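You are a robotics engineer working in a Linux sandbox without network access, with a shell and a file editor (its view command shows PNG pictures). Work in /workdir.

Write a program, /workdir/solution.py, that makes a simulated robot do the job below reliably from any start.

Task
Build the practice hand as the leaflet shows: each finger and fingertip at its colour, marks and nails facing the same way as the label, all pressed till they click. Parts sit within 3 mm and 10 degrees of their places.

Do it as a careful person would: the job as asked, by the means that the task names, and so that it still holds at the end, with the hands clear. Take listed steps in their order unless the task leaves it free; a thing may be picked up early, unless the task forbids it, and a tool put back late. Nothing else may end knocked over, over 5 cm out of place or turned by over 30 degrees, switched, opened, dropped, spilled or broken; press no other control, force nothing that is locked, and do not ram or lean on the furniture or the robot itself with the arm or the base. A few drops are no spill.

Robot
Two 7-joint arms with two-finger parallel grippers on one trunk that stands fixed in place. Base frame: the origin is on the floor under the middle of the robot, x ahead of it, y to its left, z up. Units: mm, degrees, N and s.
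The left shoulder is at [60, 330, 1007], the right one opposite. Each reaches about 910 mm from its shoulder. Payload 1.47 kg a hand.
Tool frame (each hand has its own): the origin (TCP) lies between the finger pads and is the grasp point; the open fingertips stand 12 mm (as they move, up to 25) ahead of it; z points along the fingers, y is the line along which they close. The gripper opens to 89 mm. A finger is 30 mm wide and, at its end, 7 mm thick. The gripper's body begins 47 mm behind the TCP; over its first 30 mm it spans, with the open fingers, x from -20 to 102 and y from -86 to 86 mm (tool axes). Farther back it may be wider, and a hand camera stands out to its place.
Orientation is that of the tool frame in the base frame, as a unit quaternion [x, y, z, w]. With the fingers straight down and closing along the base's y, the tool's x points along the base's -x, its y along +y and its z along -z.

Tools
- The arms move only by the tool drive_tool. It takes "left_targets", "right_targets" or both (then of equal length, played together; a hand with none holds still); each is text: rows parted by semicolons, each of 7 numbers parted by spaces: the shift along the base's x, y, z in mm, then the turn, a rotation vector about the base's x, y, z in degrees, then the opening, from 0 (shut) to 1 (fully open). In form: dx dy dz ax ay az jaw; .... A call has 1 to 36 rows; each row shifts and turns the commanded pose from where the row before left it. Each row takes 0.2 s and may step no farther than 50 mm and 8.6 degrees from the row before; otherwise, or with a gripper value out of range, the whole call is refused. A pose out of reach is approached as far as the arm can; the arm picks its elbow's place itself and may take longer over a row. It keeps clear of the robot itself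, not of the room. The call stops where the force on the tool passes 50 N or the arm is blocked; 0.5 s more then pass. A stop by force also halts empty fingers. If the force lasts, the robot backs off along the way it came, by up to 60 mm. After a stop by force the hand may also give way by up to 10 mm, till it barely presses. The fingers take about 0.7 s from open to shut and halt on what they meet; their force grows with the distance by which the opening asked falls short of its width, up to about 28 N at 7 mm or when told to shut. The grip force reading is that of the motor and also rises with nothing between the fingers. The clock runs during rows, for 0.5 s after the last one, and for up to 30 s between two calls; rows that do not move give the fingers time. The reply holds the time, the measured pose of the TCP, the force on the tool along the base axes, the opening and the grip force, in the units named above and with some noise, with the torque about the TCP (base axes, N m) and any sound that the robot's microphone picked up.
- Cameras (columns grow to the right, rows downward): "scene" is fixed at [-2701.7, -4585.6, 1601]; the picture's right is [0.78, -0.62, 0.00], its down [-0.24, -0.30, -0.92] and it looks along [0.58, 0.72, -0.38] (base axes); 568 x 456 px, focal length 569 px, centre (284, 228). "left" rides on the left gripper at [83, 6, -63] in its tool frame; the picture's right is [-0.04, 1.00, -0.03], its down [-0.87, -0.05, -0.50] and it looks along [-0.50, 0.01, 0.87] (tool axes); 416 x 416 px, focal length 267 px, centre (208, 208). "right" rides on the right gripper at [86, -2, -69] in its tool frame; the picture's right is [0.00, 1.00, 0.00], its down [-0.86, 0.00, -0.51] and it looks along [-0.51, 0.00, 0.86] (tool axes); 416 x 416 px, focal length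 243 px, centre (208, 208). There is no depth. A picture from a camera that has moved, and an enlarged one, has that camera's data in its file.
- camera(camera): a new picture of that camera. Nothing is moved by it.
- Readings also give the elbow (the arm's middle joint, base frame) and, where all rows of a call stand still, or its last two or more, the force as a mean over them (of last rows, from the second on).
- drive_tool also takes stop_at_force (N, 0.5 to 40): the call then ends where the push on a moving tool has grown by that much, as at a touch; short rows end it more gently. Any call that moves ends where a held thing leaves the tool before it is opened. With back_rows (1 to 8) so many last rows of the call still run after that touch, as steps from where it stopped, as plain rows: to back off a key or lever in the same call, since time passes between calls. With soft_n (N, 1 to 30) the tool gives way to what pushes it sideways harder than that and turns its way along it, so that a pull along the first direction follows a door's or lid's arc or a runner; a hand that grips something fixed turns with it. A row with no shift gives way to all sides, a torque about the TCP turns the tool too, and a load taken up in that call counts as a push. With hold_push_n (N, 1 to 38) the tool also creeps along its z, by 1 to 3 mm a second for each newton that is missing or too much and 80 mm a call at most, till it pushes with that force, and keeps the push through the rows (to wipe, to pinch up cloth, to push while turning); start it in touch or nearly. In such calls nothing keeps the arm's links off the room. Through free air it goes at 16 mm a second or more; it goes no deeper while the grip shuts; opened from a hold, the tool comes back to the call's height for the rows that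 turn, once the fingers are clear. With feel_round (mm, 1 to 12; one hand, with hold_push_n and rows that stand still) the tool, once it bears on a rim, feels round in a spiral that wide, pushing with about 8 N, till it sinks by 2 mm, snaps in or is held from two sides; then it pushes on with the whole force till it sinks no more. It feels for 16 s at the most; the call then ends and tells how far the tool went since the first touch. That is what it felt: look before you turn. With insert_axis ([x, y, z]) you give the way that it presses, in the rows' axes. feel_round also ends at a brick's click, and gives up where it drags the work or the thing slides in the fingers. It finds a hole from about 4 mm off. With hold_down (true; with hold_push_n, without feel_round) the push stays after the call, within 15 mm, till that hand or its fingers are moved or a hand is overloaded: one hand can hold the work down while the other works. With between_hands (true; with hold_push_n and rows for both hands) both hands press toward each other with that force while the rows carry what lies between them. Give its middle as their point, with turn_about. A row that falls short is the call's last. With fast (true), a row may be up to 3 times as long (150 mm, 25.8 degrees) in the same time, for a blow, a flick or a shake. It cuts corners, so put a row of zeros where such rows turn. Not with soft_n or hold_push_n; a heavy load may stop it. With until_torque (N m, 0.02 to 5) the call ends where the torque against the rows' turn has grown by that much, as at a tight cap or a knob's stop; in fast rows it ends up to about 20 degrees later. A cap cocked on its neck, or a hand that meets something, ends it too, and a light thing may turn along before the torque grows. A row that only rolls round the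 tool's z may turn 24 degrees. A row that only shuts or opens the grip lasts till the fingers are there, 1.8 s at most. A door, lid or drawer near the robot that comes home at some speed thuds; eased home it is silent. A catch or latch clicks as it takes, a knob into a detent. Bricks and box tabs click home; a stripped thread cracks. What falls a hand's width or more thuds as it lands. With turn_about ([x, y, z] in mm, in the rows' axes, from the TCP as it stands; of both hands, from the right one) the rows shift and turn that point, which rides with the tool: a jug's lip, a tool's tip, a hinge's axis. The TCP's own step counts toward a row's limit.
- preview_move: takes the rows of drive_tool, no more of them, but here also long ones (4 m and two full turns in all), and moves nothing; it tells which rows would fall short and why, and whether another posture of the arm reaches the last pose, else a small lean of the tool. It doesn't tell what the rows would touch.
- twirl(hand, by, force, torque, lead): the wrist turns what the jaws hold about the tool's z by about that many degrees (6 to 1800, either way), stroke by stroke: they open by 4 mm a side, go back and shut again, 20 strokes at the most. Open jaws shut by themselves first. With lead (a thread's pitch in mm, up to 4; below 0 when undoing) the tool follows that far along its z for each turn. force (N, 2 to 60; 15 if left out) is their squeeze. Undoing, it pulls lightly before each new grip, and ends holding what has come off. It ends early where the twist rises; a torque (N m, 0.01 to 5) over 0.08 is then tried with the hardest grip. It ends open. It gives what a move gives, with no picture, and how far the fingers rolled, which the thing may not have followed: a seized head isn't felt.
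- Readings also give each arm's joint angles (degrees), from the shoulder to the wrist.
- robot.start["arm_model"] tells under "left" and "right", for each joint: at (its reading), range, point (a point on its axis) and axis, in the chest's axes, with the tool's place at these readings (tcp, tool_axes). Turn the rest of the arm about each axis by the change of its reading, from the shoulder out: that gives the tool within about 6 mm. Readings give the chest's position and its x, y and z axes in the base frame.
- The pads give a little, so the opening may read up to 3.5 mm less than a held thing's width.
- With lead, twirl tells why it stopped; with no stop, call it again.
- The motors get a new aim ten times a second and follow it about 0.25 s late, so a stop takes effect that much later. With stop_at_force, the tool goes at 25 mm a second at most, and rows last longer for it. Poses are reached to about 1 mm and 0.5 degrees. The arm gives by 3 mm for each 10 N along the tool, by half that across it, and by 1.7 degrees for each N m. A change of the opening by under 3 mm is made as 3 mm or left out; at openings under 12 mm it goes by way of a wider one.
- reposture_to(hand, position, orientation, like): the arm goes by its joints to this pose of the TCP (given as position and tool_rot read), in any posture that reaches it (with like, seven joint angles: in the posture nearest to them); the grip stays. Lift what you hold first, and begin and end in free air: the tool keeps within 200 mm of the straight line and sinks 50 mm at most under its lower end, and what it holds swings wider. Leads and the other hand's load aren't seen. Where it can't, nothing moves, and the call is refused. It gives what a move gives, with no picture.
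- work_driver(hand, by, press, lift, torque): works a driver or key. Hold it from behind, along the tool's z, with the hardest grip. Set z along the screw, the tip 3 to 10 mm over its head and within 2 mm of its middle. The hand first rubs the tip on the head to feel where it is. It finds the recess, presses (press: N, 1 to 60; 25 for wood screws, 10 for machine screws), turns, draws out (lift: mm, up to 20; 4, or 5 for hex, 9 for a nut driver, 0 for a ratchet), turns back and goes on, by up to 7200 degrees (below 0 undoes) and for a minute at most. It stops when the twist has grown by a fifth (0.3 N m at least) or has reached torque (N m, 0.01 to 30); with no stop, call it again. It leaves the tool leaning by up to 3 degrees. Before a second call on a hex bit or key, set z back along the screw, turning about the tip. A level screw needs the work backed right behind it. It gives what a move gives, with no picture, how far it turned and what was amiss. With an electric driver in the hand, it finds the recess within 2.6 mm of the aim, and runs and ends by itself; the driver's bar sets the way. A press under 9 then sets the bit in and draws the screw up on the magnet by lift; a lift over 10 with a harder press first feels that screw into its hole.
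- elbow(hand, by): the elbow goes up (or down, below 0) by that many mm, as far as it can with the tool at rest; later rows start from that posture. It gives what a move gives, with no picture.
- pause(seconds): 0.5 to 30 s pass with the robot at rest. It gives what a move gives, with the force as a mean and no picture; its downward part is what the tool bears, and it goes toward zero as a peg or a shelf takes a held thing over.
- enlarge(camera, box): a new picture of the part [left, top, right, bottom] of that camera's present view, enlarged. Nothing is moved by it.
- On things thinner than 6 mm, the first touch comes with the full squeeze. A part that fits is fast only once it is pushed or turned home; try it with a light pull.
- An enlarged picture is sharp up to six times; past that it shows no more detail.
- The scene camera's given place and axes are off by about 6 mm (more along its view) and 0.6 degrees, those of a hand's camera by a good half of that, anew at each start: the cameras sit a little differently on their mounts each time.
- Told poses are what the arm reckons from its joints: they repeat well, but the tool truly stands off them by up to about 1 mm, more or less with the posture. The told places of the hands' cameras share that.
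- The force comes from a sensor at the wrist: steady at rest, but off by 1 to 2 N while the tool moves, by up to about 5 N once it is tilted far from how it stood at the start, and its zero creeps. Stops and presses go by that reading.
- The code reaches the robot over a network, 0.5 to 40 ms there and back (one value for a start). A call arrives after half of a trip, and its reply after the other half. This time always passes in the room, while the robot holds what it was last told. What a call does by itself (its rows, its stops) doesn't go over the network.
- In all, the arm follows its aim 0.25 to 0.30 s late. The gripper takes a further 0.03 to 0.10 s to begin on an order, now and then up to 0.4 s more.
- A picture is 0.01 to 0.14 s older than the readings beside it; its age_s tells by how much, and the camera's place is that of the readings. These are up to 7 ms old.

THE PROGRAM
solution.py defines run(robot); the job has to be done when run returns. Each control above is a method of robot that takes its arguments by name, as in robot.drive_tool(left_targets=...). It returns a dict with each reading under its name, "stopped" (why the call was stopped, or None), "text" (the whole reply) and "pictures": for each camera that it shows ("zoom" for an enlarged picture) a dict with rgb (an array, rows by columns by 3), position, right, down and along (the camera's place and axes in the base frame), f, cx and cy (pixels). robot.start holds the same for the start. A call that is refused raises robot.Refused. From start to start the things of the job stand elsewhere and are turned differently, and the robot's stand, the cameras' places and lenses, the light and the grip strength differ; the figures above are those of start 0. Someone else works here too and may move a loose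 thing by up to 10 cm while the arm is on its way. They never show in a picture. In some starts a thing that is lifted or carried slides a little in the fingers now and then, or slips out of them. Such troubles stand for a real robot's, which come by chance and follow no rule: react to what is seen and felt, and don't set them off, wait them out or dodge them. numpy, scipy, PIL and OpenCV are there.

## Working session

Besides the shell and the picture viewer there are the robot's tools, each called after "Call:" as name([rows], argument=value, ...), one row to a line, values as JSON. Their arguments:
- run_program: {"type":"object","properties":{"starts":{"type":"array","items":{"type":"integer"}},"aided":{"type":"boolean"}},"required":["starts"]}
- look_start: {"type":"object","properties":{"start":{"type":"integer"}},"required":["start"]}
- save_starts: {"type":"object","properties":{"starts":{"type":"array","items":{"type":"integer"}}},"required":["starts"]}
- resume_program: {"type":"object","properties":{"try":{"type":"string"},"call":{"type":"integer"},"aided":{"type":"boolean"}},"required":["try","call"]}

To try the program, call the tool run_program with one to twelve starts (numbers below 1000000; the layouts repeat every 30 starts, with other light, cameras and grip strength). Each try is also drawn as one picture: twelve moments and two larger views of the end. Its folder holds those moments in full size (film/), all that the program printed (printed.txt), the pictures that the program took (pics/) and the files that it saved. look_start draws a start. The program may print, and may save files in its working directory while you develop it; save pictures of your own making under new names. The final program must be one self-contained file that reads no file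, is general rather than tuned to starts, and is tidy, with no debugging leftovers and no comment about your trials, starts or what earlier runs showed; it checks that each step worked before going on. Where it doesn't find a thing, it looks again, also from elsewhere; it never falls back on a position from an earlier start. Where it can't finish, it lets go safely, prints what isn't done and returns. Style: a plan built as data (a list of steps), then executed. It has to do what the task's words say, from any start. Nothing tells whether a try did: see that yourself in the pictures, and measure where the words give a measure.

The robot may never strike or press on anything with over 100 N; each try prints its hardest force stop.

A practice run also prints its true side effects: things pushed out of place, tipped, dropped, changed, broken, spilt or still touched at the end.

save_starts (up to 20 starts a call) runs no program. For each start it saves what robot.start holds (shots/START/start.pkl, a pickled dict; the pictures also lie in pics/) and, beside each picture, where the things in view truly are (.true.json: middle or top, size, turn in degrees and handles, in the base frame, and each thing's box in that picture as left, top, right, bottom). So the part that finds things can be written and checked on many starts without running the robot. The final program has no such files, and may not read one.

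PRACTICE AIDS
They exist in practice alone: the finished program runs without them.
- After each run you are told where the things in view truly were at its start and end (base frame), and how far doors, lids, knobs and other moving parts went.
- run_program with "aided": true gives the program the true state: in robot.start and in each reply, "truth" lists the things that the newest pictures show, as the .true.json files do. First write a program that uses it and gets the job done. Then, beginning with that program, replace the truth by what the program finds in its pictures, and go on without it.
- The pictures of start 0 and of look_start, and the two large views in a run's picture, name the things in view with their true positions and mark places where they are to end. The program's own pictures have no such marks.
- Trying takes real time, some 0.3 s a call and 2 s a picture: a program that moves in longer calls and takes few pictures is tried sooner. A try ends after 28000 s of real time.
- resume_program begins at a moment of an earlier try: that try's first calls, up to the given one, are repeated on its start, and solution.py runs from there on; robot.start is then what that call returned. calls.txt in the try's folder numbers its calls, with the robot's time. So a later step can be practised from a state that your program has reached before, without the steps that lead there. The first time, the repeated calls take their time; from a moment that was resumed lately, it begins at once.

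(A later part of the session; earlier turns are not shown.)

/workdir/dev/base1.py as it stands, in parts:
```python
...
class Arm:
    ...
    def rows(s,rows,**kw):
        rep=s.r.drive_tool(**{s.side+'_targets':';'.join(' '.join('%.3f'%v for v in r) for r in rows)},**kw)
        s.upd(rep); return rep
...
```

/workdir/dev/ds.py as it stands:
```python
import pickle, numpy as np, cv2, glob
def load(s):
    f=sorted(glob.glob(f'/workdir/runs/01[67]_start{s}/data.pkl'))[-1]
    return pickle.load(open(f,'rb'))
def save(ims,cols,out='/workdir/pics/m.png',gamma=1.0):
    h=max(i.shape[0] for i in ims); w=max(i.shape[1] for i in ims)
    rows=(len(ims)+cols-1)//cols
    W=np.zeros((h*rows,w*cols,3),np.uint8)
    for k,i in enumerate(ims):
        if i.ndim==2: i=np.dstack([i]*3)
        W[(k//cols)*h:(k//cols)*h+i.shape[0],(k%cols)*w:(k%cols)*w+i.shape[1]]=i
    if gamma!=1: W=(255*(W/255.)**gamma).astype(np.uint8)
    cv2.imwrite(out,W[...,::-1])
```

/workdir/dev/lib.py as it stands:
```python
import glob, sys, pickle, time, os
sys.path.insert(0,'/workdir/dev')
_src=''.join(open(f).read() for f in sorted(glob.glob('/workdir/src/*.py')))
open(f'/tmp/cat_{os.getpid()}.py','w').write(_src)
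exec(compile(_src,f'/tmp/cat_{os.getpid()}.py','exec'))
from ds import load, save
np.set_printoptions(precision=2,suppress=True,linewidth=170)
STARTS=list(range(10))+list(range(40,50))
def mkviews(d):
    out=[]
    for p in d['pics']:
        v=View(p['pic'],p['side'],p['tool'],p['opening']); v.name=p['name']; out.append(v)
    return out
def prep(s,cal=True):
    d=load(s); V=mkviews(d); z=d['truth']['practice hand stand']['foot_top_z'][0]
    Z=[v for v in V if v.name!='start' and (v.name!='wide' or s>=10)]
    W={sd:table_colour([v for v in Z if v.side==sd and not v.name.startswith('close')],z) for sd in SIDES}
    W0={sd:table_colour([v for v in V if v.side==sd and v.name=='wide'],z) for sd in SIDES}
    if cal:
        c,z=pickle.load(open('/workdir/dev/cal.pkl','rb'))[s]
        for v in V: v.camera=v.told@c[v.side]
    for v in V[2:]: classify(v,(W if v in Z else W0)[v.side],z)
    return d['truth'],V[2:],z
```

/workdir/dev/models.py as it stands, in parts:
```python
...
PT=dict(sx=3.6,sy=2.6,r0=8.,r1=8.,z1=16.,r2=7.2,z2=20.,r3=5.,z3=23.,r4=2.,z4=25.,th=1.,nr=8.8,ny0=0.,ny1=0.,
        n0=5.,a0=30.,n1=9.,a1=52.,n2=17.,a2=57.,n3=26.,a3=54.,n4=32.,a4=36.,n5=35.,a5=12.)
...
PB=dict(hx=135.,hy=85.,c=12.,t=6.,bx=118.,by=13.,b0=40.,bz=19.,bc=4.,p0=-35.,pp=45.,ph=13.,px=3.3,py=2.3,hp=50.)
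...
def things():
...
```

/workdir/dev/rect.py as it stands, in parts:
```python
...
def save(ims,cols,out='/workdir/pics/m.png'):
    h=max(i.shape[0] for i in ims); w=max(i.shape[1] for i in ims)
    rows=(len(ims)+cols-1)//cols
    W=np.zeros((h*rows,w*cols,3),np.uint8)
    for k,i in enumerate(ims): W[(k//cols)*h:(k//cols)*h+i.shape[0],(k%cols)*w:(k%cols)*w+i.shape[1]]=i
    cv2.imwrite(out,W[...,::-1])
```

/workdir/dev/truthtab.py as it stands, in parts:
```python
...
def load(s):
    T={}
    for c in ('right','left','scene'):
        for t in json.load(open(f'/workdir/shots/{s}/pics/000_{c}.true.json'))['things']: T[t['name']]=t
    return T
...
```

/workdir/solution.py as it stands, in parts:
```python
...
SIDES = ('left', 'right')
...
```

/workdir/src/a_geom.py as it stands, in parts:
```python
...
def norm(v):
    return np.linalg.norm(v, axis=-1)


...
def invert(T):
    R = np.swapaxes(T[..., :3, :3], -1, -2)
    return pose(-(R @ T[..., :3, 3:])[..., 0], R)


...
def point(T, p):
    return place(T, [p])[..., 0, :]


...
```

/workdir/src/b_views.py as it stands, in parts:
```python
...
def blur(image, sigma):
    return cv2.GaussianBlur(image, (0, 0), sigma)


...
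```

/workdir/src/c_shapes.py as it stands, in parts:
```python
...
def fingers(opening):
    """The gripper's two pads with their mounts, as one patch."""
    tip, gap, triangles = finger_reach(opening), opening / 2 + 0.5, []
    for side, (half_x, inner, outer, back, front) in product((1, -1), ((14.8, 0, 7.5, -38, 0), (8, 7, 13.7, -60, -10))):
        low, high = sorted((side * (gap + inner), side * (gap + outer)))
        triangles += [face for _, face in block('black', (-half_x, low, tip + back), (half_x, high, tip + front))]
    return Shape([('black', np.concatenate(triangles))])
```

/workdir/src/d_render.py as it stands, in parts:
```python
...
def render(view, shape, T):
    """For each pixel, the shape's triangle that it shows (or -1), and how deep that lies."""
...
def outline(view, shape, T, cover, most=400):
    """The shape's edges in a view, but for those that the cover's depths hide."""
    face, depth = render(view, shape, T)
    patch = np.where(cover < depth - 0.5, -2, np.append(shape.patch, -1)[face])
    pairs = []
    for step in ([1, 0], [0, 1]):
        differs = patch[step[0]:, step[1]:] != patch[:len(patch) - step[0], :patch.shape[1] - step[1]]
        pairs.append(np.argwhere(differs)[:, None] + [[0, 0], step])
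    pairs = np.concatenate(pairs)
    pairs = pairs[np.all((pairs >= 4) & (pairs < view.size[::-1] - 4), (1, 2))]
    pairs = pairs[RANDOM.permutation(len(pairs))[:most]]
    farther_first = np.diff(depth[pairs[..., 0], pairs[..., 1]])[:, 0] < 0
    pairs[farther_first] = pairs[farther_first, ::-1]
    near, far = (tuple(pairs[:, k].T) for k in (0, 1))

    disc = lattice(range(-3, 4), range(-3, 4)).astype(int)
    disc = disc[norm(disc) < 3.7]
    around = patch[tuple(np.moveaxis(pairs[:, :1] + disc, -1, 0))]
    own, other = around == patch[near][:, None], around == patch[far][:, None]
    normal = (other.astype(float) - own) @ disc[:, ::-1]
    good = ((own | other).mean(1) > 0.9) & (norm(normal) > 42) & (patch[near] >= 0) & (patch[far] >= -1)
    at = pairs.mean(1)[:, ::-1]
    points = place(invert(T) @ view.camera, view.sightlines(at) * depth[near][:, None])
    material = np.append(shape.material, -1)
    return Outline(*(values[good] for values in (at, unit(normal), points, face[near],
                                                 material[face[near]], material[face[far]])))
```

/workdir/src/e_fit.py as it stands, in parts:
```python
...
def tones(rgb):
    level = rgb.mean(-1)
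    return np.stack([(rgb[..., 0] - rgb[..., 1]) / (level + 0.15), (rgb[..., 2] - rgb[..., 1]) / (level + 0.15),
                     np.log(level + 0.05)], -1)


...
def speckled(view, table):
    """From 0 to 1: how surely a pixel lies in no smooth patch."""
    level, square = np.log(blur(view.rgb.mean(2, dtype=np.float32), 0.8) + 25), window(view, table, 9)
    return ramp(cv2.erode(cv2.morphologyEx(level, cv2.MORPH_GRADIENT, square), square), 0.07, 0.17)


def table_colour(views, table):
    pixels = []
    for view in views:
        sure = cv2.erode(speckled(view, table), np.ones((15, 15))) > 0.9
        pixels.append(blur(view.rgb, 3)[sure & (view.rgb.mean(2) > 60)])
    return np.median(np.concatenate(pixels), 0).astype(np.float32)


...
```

View /workdir/pics/m.png

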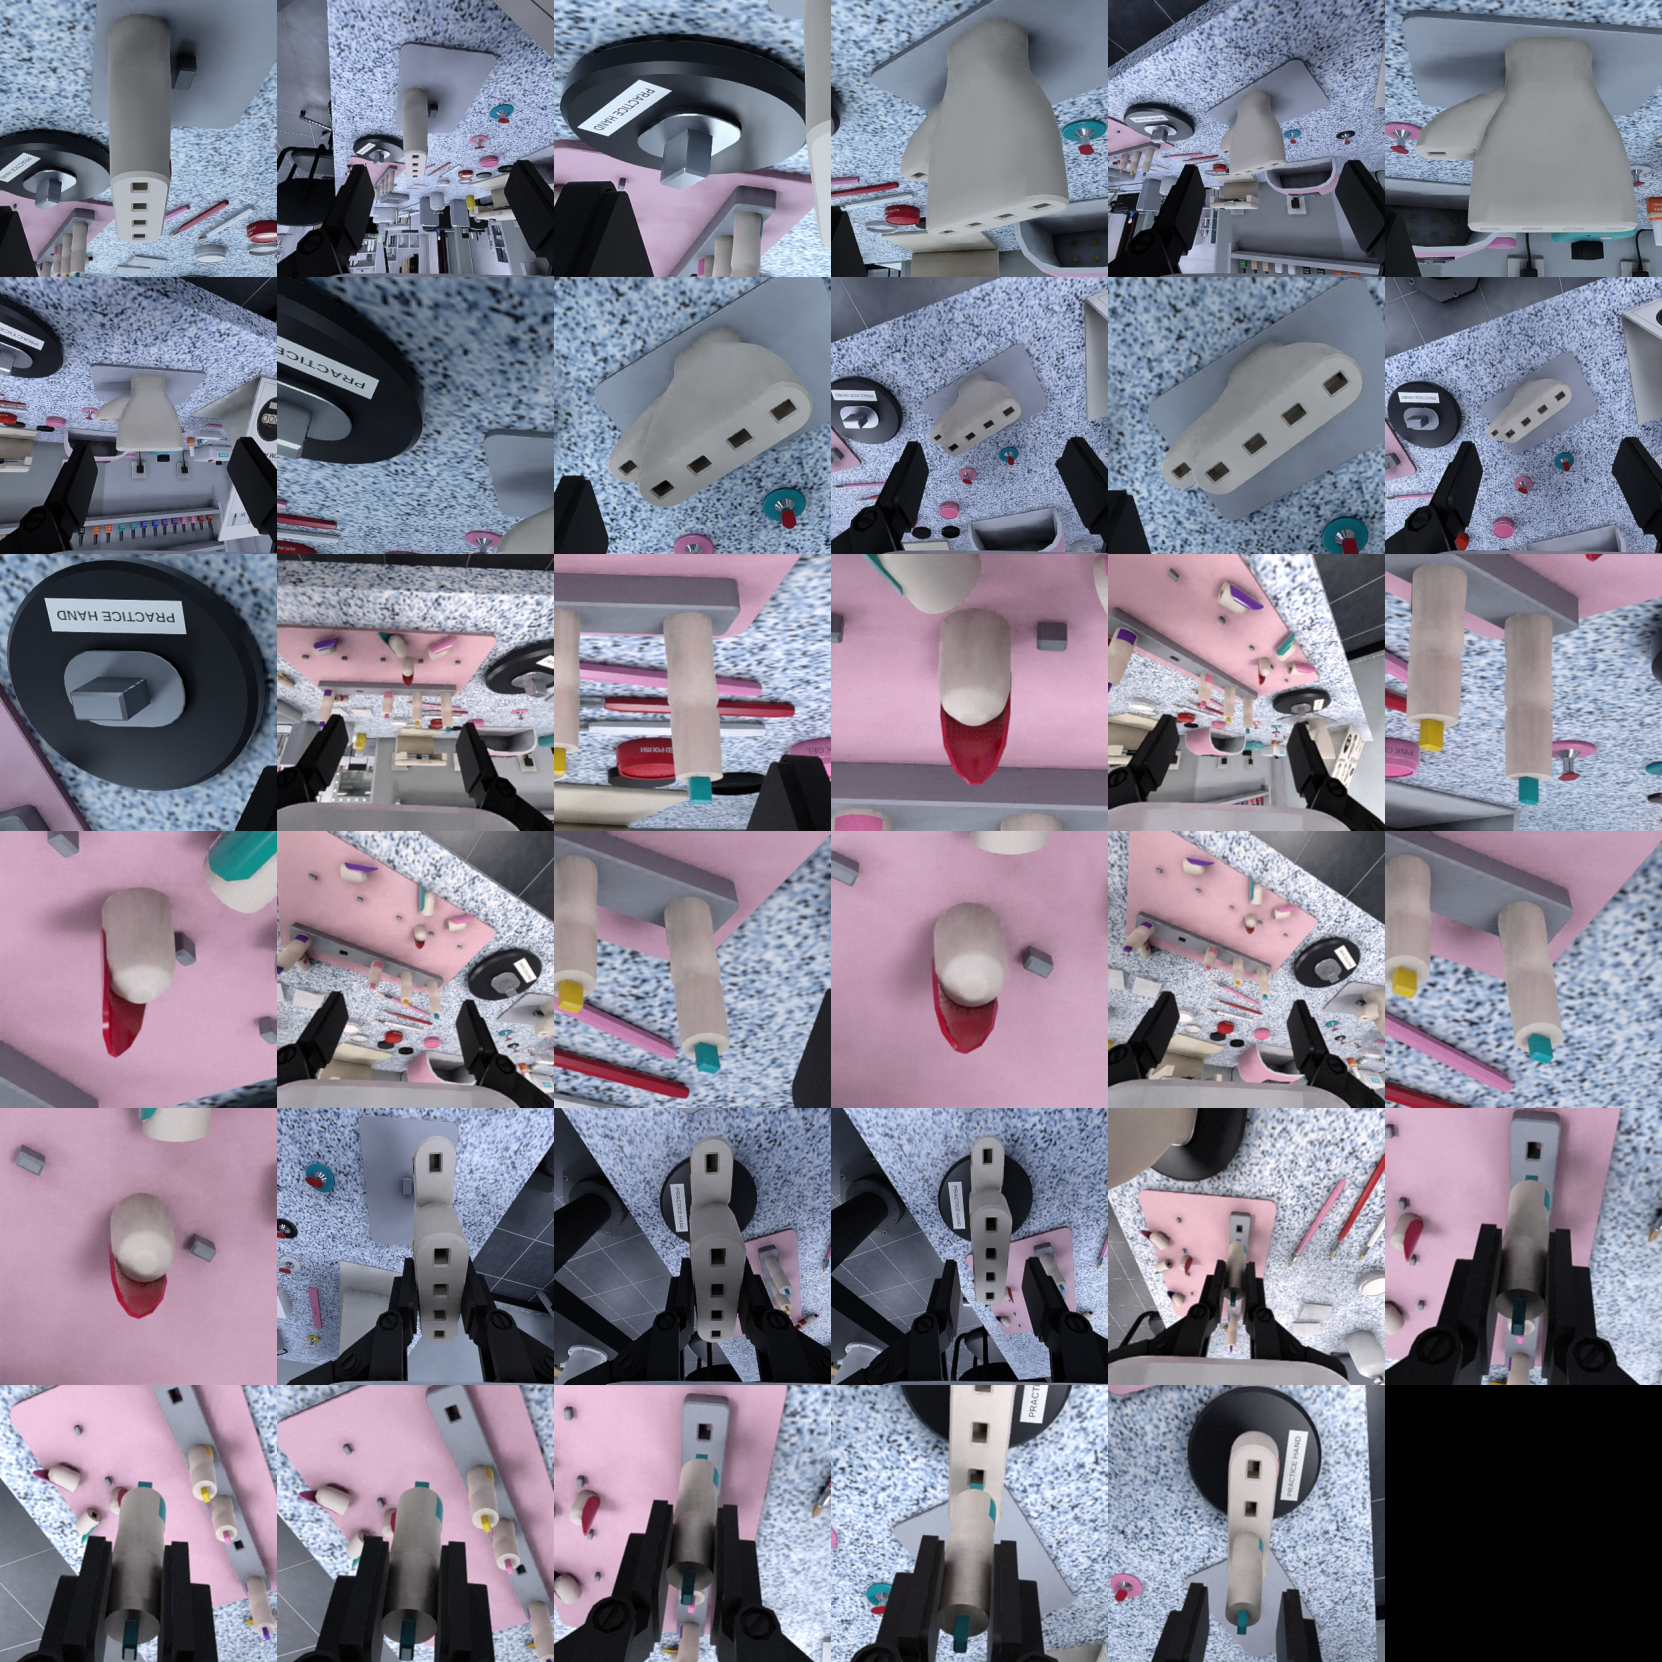

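```bash
cd /workdir && export OMP_NUM_THREADS=1 OPENBLAS_NUM_THREADS=1 && python3 - <<'E'
s=open('src/d_render.py').read()
s=s.replace("patch = np.where(cover < depth - 0.5, -2, np.append(shape.patch, -1)[face])","patch = np.where(face < 0, -1, np.where(cover < depth - 0.5, -2, shape.patch[face]))")
s=s.replace("    good = ((own | other).mean(1) > 0.9) & (norm(normal) > 42) & (patch[near] >= 0) & (patch[far] >= -1)\n","    good = ((own | other).mean(1) > 0.9) & (norm(normal) > 42) & (patch[near] >= 0) & (patch[far] >= -1)\n    good &= cover[far] > depth[near] - 0.5\n")
open('src/d_render.py','w').write(s)
E
sed -i '/^PT.update/d;/^PP.update/d' dev/params.py
(python3 dev/t_inst.py 0 1 2 3 4 5 6 7 8 9 > /tmp/a.txt 2>&1 &); python3 dev/t_inst.py 40 41 42 43 44 45 46 47 48 49 > /tmp/b.txt 2>&1; sleep 5; cat /tmp/a.txt /tmp/b.txt
(python3 dev/t_ref.py PT PP PS > /tmp/a.txt 2>&1 &); python3 dev/t_ref.py PF PB PR > /tmp/b.txt 2>&1; sleep 10; cat /tmp/a.txt /tmp/b.txt
```

```text
0 0.5 q0.37 | 0.9 q0.63 | 0.7 q0.71 | 1.5 q0.65 | 2.1 q0.64 | 2.7 q0.69 | 2.4 q0.67 | 1.5 q0.57 | 2.1 q0.18 | 1.4 q0.67 | 0.8 q0.83 | 1.0 q0.66 | 1.6 q0.51 | 0.9 q-0.08
1 3.0 q0.31 | 1.8 q0.10 | 1.4 q-0.16 | 2.4 q-0.35 | 3.0 q0.23 | 3.9 q0.42 | 3.3 q-0.02 | 2.5 q0.10 | 3.1 q0.06 | 2.1 q0.36 | 2.7 q0.31 | 2.7 q0.50 | 2.9 q0.46 | 1.4 q0.22
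2 4.9 q0.29 | 0.7 q0.49 | 2.9 q0.69 | 1.0 q0.63 | 2.4 q0.38 | 2.8 q0.73 | 2.2 q0.69 | 3.0 q0.34 | 2.1 q0.14 | 1.5 q0.06 | 1.9 q0.70 | 1.5 q0.57 | 1.2 q0.41 | 1.0 q0.19
3 2.5 q0.44 | 0.7 q0.47 | 1.0 q-0.23 | 1.0 q0.71 | 2.5 q0.32 | 2.5 q0.31 | 1.6 q0.02 | 2.3 q0.07 | 3.4 q0.03 | 1.0 q-0.35 | 0.4 q0.33 | 1.2 q0.34 | 0.5 q0.29 | 0.5 q0.14
4 2.6 q0.40 | 0.9 q0.55 | 1.9 q0.29 | 1.9 q0.86 | 2.7 q0.47 | 2.2 q0.64 | 2.7 q0.57 | 2.1 q0.36 | 2.5 q0.04 | 2.1 q0.58 | 1.5 q0.75 | 2.7 q0.59 | 1.4 q0.10 | 1.8 q0.24
5 1.4 q0.40 | 2.2 q0.56 | 0.5 q0.23 | 3.0 q0.37 | 3.3 q0.26 | 4.5 q0.34 | 2.8 q0.05 | 2.4 q0.11 | 3.8 q0.08 | 1.9 q0.08 | 2.1 q0.52 | 2.6 q0.41 | 2.6 q0.05 | 2.0 q0.16
6 3.8 q0.28 | 1.6 q0.44 | 0.3 q-0.11 | 2.0 q0.61 | 2.5 q0.46 | 2.9 q0.67 | 1.5 q0.50 | 1.2 q0.52 | 2.0 q0.21 | 1.0 q0.64 | 1.1 q0.77 | 0.6 q0.08 | 1.8 q0.42 | 1.6 q-0.13
7 3.0 q0.33 | 1.2 q0.63 | 5.9 q0.56 | 1.6 q0.49 | 3.4 q0.44 | 1.5 q0.66 | 2.1 q0.61 | 1.1 q0.56 | 0.9 q0.36 | 0.7 q0.59 | 0.8 q0.79 | 0.5 q0.56 | 0.5 q0.50 | 1.3 q0.03
8 2.5 q0.49 | 1.0 q0.61 | 2.3 q0.77 | 2.0 q0.64 | 2.9 q0.56 | 2.9 q0.48 | 1.8 q0.56 | 1.7 q0.55 | 3.0 q0.19 | 1.7 q0.58 | 1.7 q0.83 | 0.8 q0.60 | 1.1 q0.53 | 1.2 q-0.14
9 6.3 q0.33 | 0.7 q0.50 | 2.4 q0.85 | 1.2 q0.61 | 2.9 q0.74 | 3.0 q0.76 | 2.8 q0.70 | 2.2 q0.57 | 3.5 q0.25 | 3.4 q0.77 | 1.0 q0.77 | 2.0 q0.63 | 1.9 q0.37 | 1.7 q0.21
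40 3.4 q0.42 | 1.9 q0.46 | 0.9 q0.65 | 1.8 q0.62 | 4.4 q0.30 | 1.8 q0.59 | 2.8 q0.30 | 1.8 q0.32 | 2.4 q0.05 | 2.6 q0.48 | 1.8 q0.51 | 3.2 q0.54 | 1.2 q0.35 | 2.0 q-0.04
41 6.7 q0.38 | 0.8 q0.37 | 5.1 q0.67 | 2.4 q0.54 | 3.0 q0.53 | 3.6 q0.67 | 2.2 q0.57 | 2.6 q0.45 | 2.7 q0.21 | 1.8 q0.27 | 0.9 q0.75 | 1.3 q0.78 | 1.9 q0.46 | 1.9 q0.02
42 4.2 q0.37 | 2.1 q0.68 | 1.0 q0.53 | 3.9 q0.61 | 3.7 q0.19 | 3.8 q0.47 | 2.9 q0.37 | 2.6 q0.21 | 2.5 q-0.15 | 1.9 q0.44 | 0.7 q0.51 | 0.8 q0.38 | 1.8 q0.41 | 1.8 q-0.19
43 5.7 q0.47 | 1.5 q0.48 | 1.4 q0.35 | 3.2 q0.77 | 3.6 q0.51 | 1.4 q0.54 | 3.4 q0.52 | 1.5 q0.33 | 2.2 q0.22 | 2.5 q0.12 | 3.1 q0.67 | 2.6 q0.50 | 1.3 q0.44 | 1.7 q-0.06
44 2.2 q0.43 | 0.8 q0.51 | 0.7 q0.39 | 3.1 q0.72 | 2.5 q0.20 | 4.5 q0.59 | 1.4 q0.49 | 1.3 q0.49 | 1.9 q0.03 | 0.6 q0.34 | 1.3 q0.54 | 0.5 q0.42 | 0.4 q0.17 | 0.4 q-0.06
45 2.9 q0.41 | 2.1 q0.51 | 1.2 q0.62 | 3.4 q0.70 | 1.3 q0.48 | 3.1 q0.43 | 1.6 q0.33 | 1.3 q0.28 | 1.5 q0.02 | 0.8 q0.47 | 0.9 q0.49 | 1.4 q0.49 | 0.9 q-0.22 | 0.1 q0.19
46 4.4 q0.32 | 2.2 q0.63 | 1.7 q0.34 | 2.4 q0.65 | 4.0 q0.28 | 2.1 q0.66 | 3.8 q0.73 | 2.8 q0.60 | 3.0 q0.14 | 1.6 q0.53 | 1.0 q0.79 | 1.5 q0.70 | 1.5 q0.57 | 1.0 q0.07
47 2.9 q0.48 | 1.7 q0.63 | 2.6 q0.75 | 2.2 q0.66 | 4.8 q0.39 | 4.5 q0.57 | 2.5 q0.45 | 2.9 q0.34 | 2.9 q-0.05 | 2.7 q0.45 | 1.6 q0.60 | 2.0 q0.42 | 1.1 q0.26 | 1.5 q-0.40
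48 2.2 q0.43 | 1.8 q0.54 | 2.4 q0.71 | 3.2 q0.65 | 4.6 q0.56 | 3.5 q0.44 | 3.1 q0.27 | 1.8 q0.27 | 2.1 q-0.07 | 2.5 q0.49 | 0.6 q0.62 | 1.3 q0.57 | 2.0 q0.47 | 1.1 q0.16
49 2.5 q0.39 | 2.6 q0.51 | 4.7 q0.42 | 1.1 q0.82 | 2.3 q0.35 | 2.0 q0.33 | 1.8 q0.38 | 1.5 q0.36 | 1.8 q0.01 | 1.3 q0.32 | 1.4 q0.56 | 0.3 q0.50 | 1.1 q0.33 | 1.2 q0.03
PT 38
reach 2 median miss 0.171 n 29816 step 3.74
reach 1.5 median miss 0.128 n 30255 step 3.15
reach 1 median miss 0.091 n 29116 step 1.62
reach 1 median miss 0.084 n 29183 step 1.35
reach 0.7 median miss 0.078 n 28729 step 0.97
reach 0.6 median miss 0.076 n 28582 step 0.77
reach 0.5 median miss 0.075 n 28661 step 0.58
sx=1.66(0.36), sy=1.28(0.24), r1=7.94(0.02), z1=15.14(0.10), r2=6.58(0.04), z2=20.28(0.06), r3=3.02(0.04), z3=23.52(0.03), r4=3.07(0.05), z4=23.50(0.06), y3=-0.09(0.03), y4=-0.22(0.03), y5=-0.36(0.04), n0=3.56(0.07), a0=31.08(1.01), n1=8.16(0.09), a1=59.63(0.29), n2=17.22(0.14), a2=61.67(0.21), n3=26.20(0.11), a3=53.47(0.33), n4=32.15(0.11), a4=31.46(0.57), n5=35.10(0.05), a5=7.63(0.61)
PP 18
reach 3 median miss 0.370 n 16646 step 2.39
reach 2 median miss 0.194 n 17385 step 0.84
reach 2 median miss 0.172 n 17450 step 0.65
reach 1.5 median miss 0.157 n 17432 step 0.37
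reach 1 median miss 0.149 n 17060 step 0.33
reach 1 median miss 0.150 n 17154 step 0.29
x0=27.76(0.06), y0=18.87(0.10), c0=18.16(0.22), x18=27.16(0.05), y18=18.57(0.44), c18=17.81(0.61), x28=28.71(0.05), y28=18.67(0.22), c28=18.96(31.62), x45=36.52(0.04), y45=17.60(0.13), c45=18.10(31.62), x62=43.04(0.06), y62=16.21(0.18), c62=15.78(0.38), x80=46.00(0.04), y80=14.95(0.15), c80=14.44(0.28), x100=47.11(0.05), y100=13.46(0.24), c100=13.05(0.42), x112=46.74(0.05), y112=11.96(0.02), c112=12.26(31.62), tc26=-22.85(0.55), tx26=5.79(0.56), ty26=5.85(0.67), tc40=-39.65(0.10), tx40=19.89(0.09), ty40=14.28(0.14), tc52=-54.25(0.10), tx52=22.43(0.09), ty52=13.37(0.14), tc66=-65.59(0.11), tx66=14.38(0.11), ty66=11.17(0.09), sx=4.60(31.62), sy=3.40(31.62), pitch=23.00(31.62), thx=-68.00(31.62), thz=68.11(0.03)
PS 20
reach 4 median miss 0.158 n 18850 step 0.49
reach 3 median miss 0.145 n 18404 step 0.17
reach 2 median miss 0.130 n 18089 step 0.24
reach 1.5 median miss 0.127 n 17736 step 0.25
reach 1 median miss 0.120 n 17414 step 0.11
reach 1 median miss 0.118 n 17236 step 0.03
z1=14.53(0.11), R2=58.30(0.02), z2=18.01(0.09), cx=29.09(0.06), cy=20.02(0.05), cc=18.02(0.17), cz=22.53(0.14), px=10.64(0.09), py=5.54(0.06), lx=32.36(0.02), ly=8.29(0.01), l0=-36.16(0.02)
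PF 34
reach 2 median miss 0.110 n 21489 step 3.11
reach 1.5 median miss 0.099 n 21540 step 1.86
reach 1 median miss 0.083 n 21027 step 1.09
reach 1 median miss 0.078 n 21025 step 0.80
reach 0.7 median miss 0.072 n 20528 step 0.42
reach 0.6 median miss 0.070 n 20460 step 0.27
reach 0.5 median miss 0.069 n 20492 step 0.20
r0=9.24(0.02), r1=8.71(0.02), rw=9.10(0.03), r2=9.15(0.02), r3=8.16(0.01), w=0.45(0.00), dw=2.16(0.15), px=4.38(0.03), py=2.99(0.02), tx=3.44(0.02), ty=1.97(0.01), m0=2.18(0.07), m1=14.26(0.06), ma=46.24(0.28)
PB 17
reach 5 median miss 0.821 n 11661 step 2.55
reach 4 median miss 0.352 n 11714 step 0.62
reach 3 median miss 0.311 n 11945 step 0.14
reach 2 median miss 0.280 n 11707 step 0.16
reach 1.5 median miss 0.267 n 11671 step 0.16
reach 1 median miss 0.244 n 11605 step 0.11
hy=84.89(0.03), c=11.92(0.13), bx=117.75(0.08), by=11.54(0.02), b0=40.82(0.03), bc=1.26(0.25), p0=-37.62(6.65), pp=45.44(3.51), ph=12.33(30.93), px=2.63(7.26), py=0.57(7.65), hp=50.00(31.62)
PR 20
reach 5 median miss 0.269 n 5539 step 0.67
reach 4 median miss 0.263 n 5382 step 0.29
reach 3 median miss 0.219 n 5364 step 0.11
reach 2 median miss 0.209 n 5201 step 0.11
reach 1.5 median miss 0.198 n 5139 step 0.06
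reach 1 median miss 0.180 n 5097 step 0.02
c=11.70(0.15), px=7.38(0.11), py=4.83(0.08), x=17.55(0.14), y=0.34(0.08)
```

```bash
cd /workdir && export OMP_NUM_THREADS=1 OPENBLAS_NUM_THREADS=1 && cat >> dev/params.py <<'E'
PT.update(sx=3.6,sy=2.3)
PB.update(px=3.2,py=1.8,pp=45,ph=13)
E
(python3 dev/t_inst.py 0 1 2 3 4 5 6 7 8 9 > /tmp/a.txt 2>&1 &); python3 dev/t_inst.py 40 41 42 43 44 45 46 47 48 49 > /tmp/b.txt 2>&1; sleep 5
cat > dev/t_tones.py <<'E'
exec(open('/workdir/dev/lib.py').read()); exec(open('/workdir/dev/models.py').read()); exec(open('dev/params.py').read())
TH={t.name:t for t in things()}; rows=[]; err={}
for s in STARTS:
    tr,V,z=prep(s); I=pickle.load(open(f'dev/inst_{s}.pkl','rb'))
    Z=[v for v in V if v.name!='wide' or s>=10]
    W={sd:table_colour([v for v in Z if v.side==sd and not v.name.startswith('close')],z) for sd in SIDES}
    for m in I: err.setdefault(m,[]).append(point(invert(I[m]),tr[m]['centre'])-TH[m].shape.middle)
    for k,v in enumerate(Z):
        dep=render(v,fingers(v.opening),v.tool)[1]; mat=np.full(dep.shape,-1)
        dep=cv2.erode(dep,np.ones((25,25)))
        for m in I:
            f,d=render(v,TH[m].shape,I[m]); n=(f>=0)&(d<dep); mat[n]=TH[m].shape.material[f[n]]; dep[n]=d[n]
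            if 'palm' in m: mat[n&(mat==5)]=20
        sp=speckled(v,z); mat[(dep>9000)&(cv2.erode(sp,np.ones((15,15)))>.9)]=11
        t=tones(blur(v.rgb/W[v.side],0.9))
        for m in np.unique(mat):
            if m<0: continue
            e=cv2.erode((mat==m).astype(np.uint8),np.ones((5,5)))>0
            x=t[e]; x=x[RANDOM.permutation(len(x))[:150]]
            rows.append(np.column_stack([x,np.tile([m,s,k,v.side=='left'],(len(x),1))]))
np.save('/tmp/tones.npy',np.concatenate(rows))
for m in err: print(m,np.median(err[m],0),np.std(err[m],0))
E
python3 dev/t_tones.py; cat > /tmp/v2.py <<'E'
import numpy as np, cv2
R=np.load('/tmp/tones.npy'); col={0:(255,0,0),1:(255,220,0),2:(0,200,180),3:(150,0,255),4:(255,0,200),5:(255,255,255),20:(200,200,120),6:(0,120,255),7:(0,255,0),11:(90,90,90)}
R=R[np.random.permutation(len(R))]
def plot(a,b,ra,rb,n=800):
    im=np.zeros((n,n,3),np.uint8)
    for g in np.arange(-3,3,.25): 
        cv2.line(im,(int((g-ra[0])/(ra[1]-ra[0])*n),0),(int((g-ra[0])/(ra[1]-ra[0])*n),n),(40,40,40) if g else (120,120,120)); y=n-int((g-rb[0])/(rb[1]-rb[0])*n); cv2.line(im,(0,y),(n,y),(40,40,40) if g else (120,120,120))
    x=((R[:,a]-ra[0])/(ra[1]-ra[0])*n).astype(int); y=n-((R[:,b]-rb[0])/(rb[1]-rb[0])*n).astype(int)
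    ok=(x>=0)&(x<n)&(y>=0)&(y<n)&np.isin(R[:,3],list(col))
    im[y[ok],x[ok]]=[col[int(m)] for m in R[ok,3]]
    return im
cv2.imwrite('/workdir/pics/m.png',np.vstack([np.hstack([plot(0,1,(-1.3,2.2),(-1.5,2)),plot(0,1,(-.2,1.2),(-.5,.9))]),np.hstack([plot(0,2,(-.2,1.2),(-2,1)),plot(1,2,(-.5,.9),(-2,1))])])[...,::-1])
E
python3 /tmp/v2.py
```

```text
pink parts board [-0.24  0.16  1.27] [0.58 0.57 0.52]
practice hand stand [ 0.27 -0.27  1.04] [1.02 0.6  0.59]
plastic palm [ 0.06  0.08 -0.07] [0.98 0.77 1.11]
grey parts board [-0.55 -0.14  1.12] [1.13 0.99 1.55]
plastic thumb [2.95 0.73 0.4 ] [1.12 1.72 0.72]
plastic index finger [2.81 0.25 0.65] [1.81 1.56 1.2 ]
plastic long finger [ 0.13 -0.11  2.63] [0.67 0.57 0.69]
plastic ring finger [0.11 0.02 1.99] [0.64 0.54 0.6 ]
plastic little finger [-1.09  0.41  0.97] [2.24 1.01 0.98]
red fingertip [ 1.01 -0.03  0.17] [1.11 0.64 0.65]
yellow fingertip [0.57 0.19 0.31] [0.88 0.62 0.51]
teal fingertip [ 1.51 -0.06  0.07] [1.06 0.54 0.55]
purple fingertip [0.95 0.34 0.4 ] [0.95 0.47 0.84]
pink fingertip [ 0.72 -0.11  0.05] [0.76 0.74 0.54]
```

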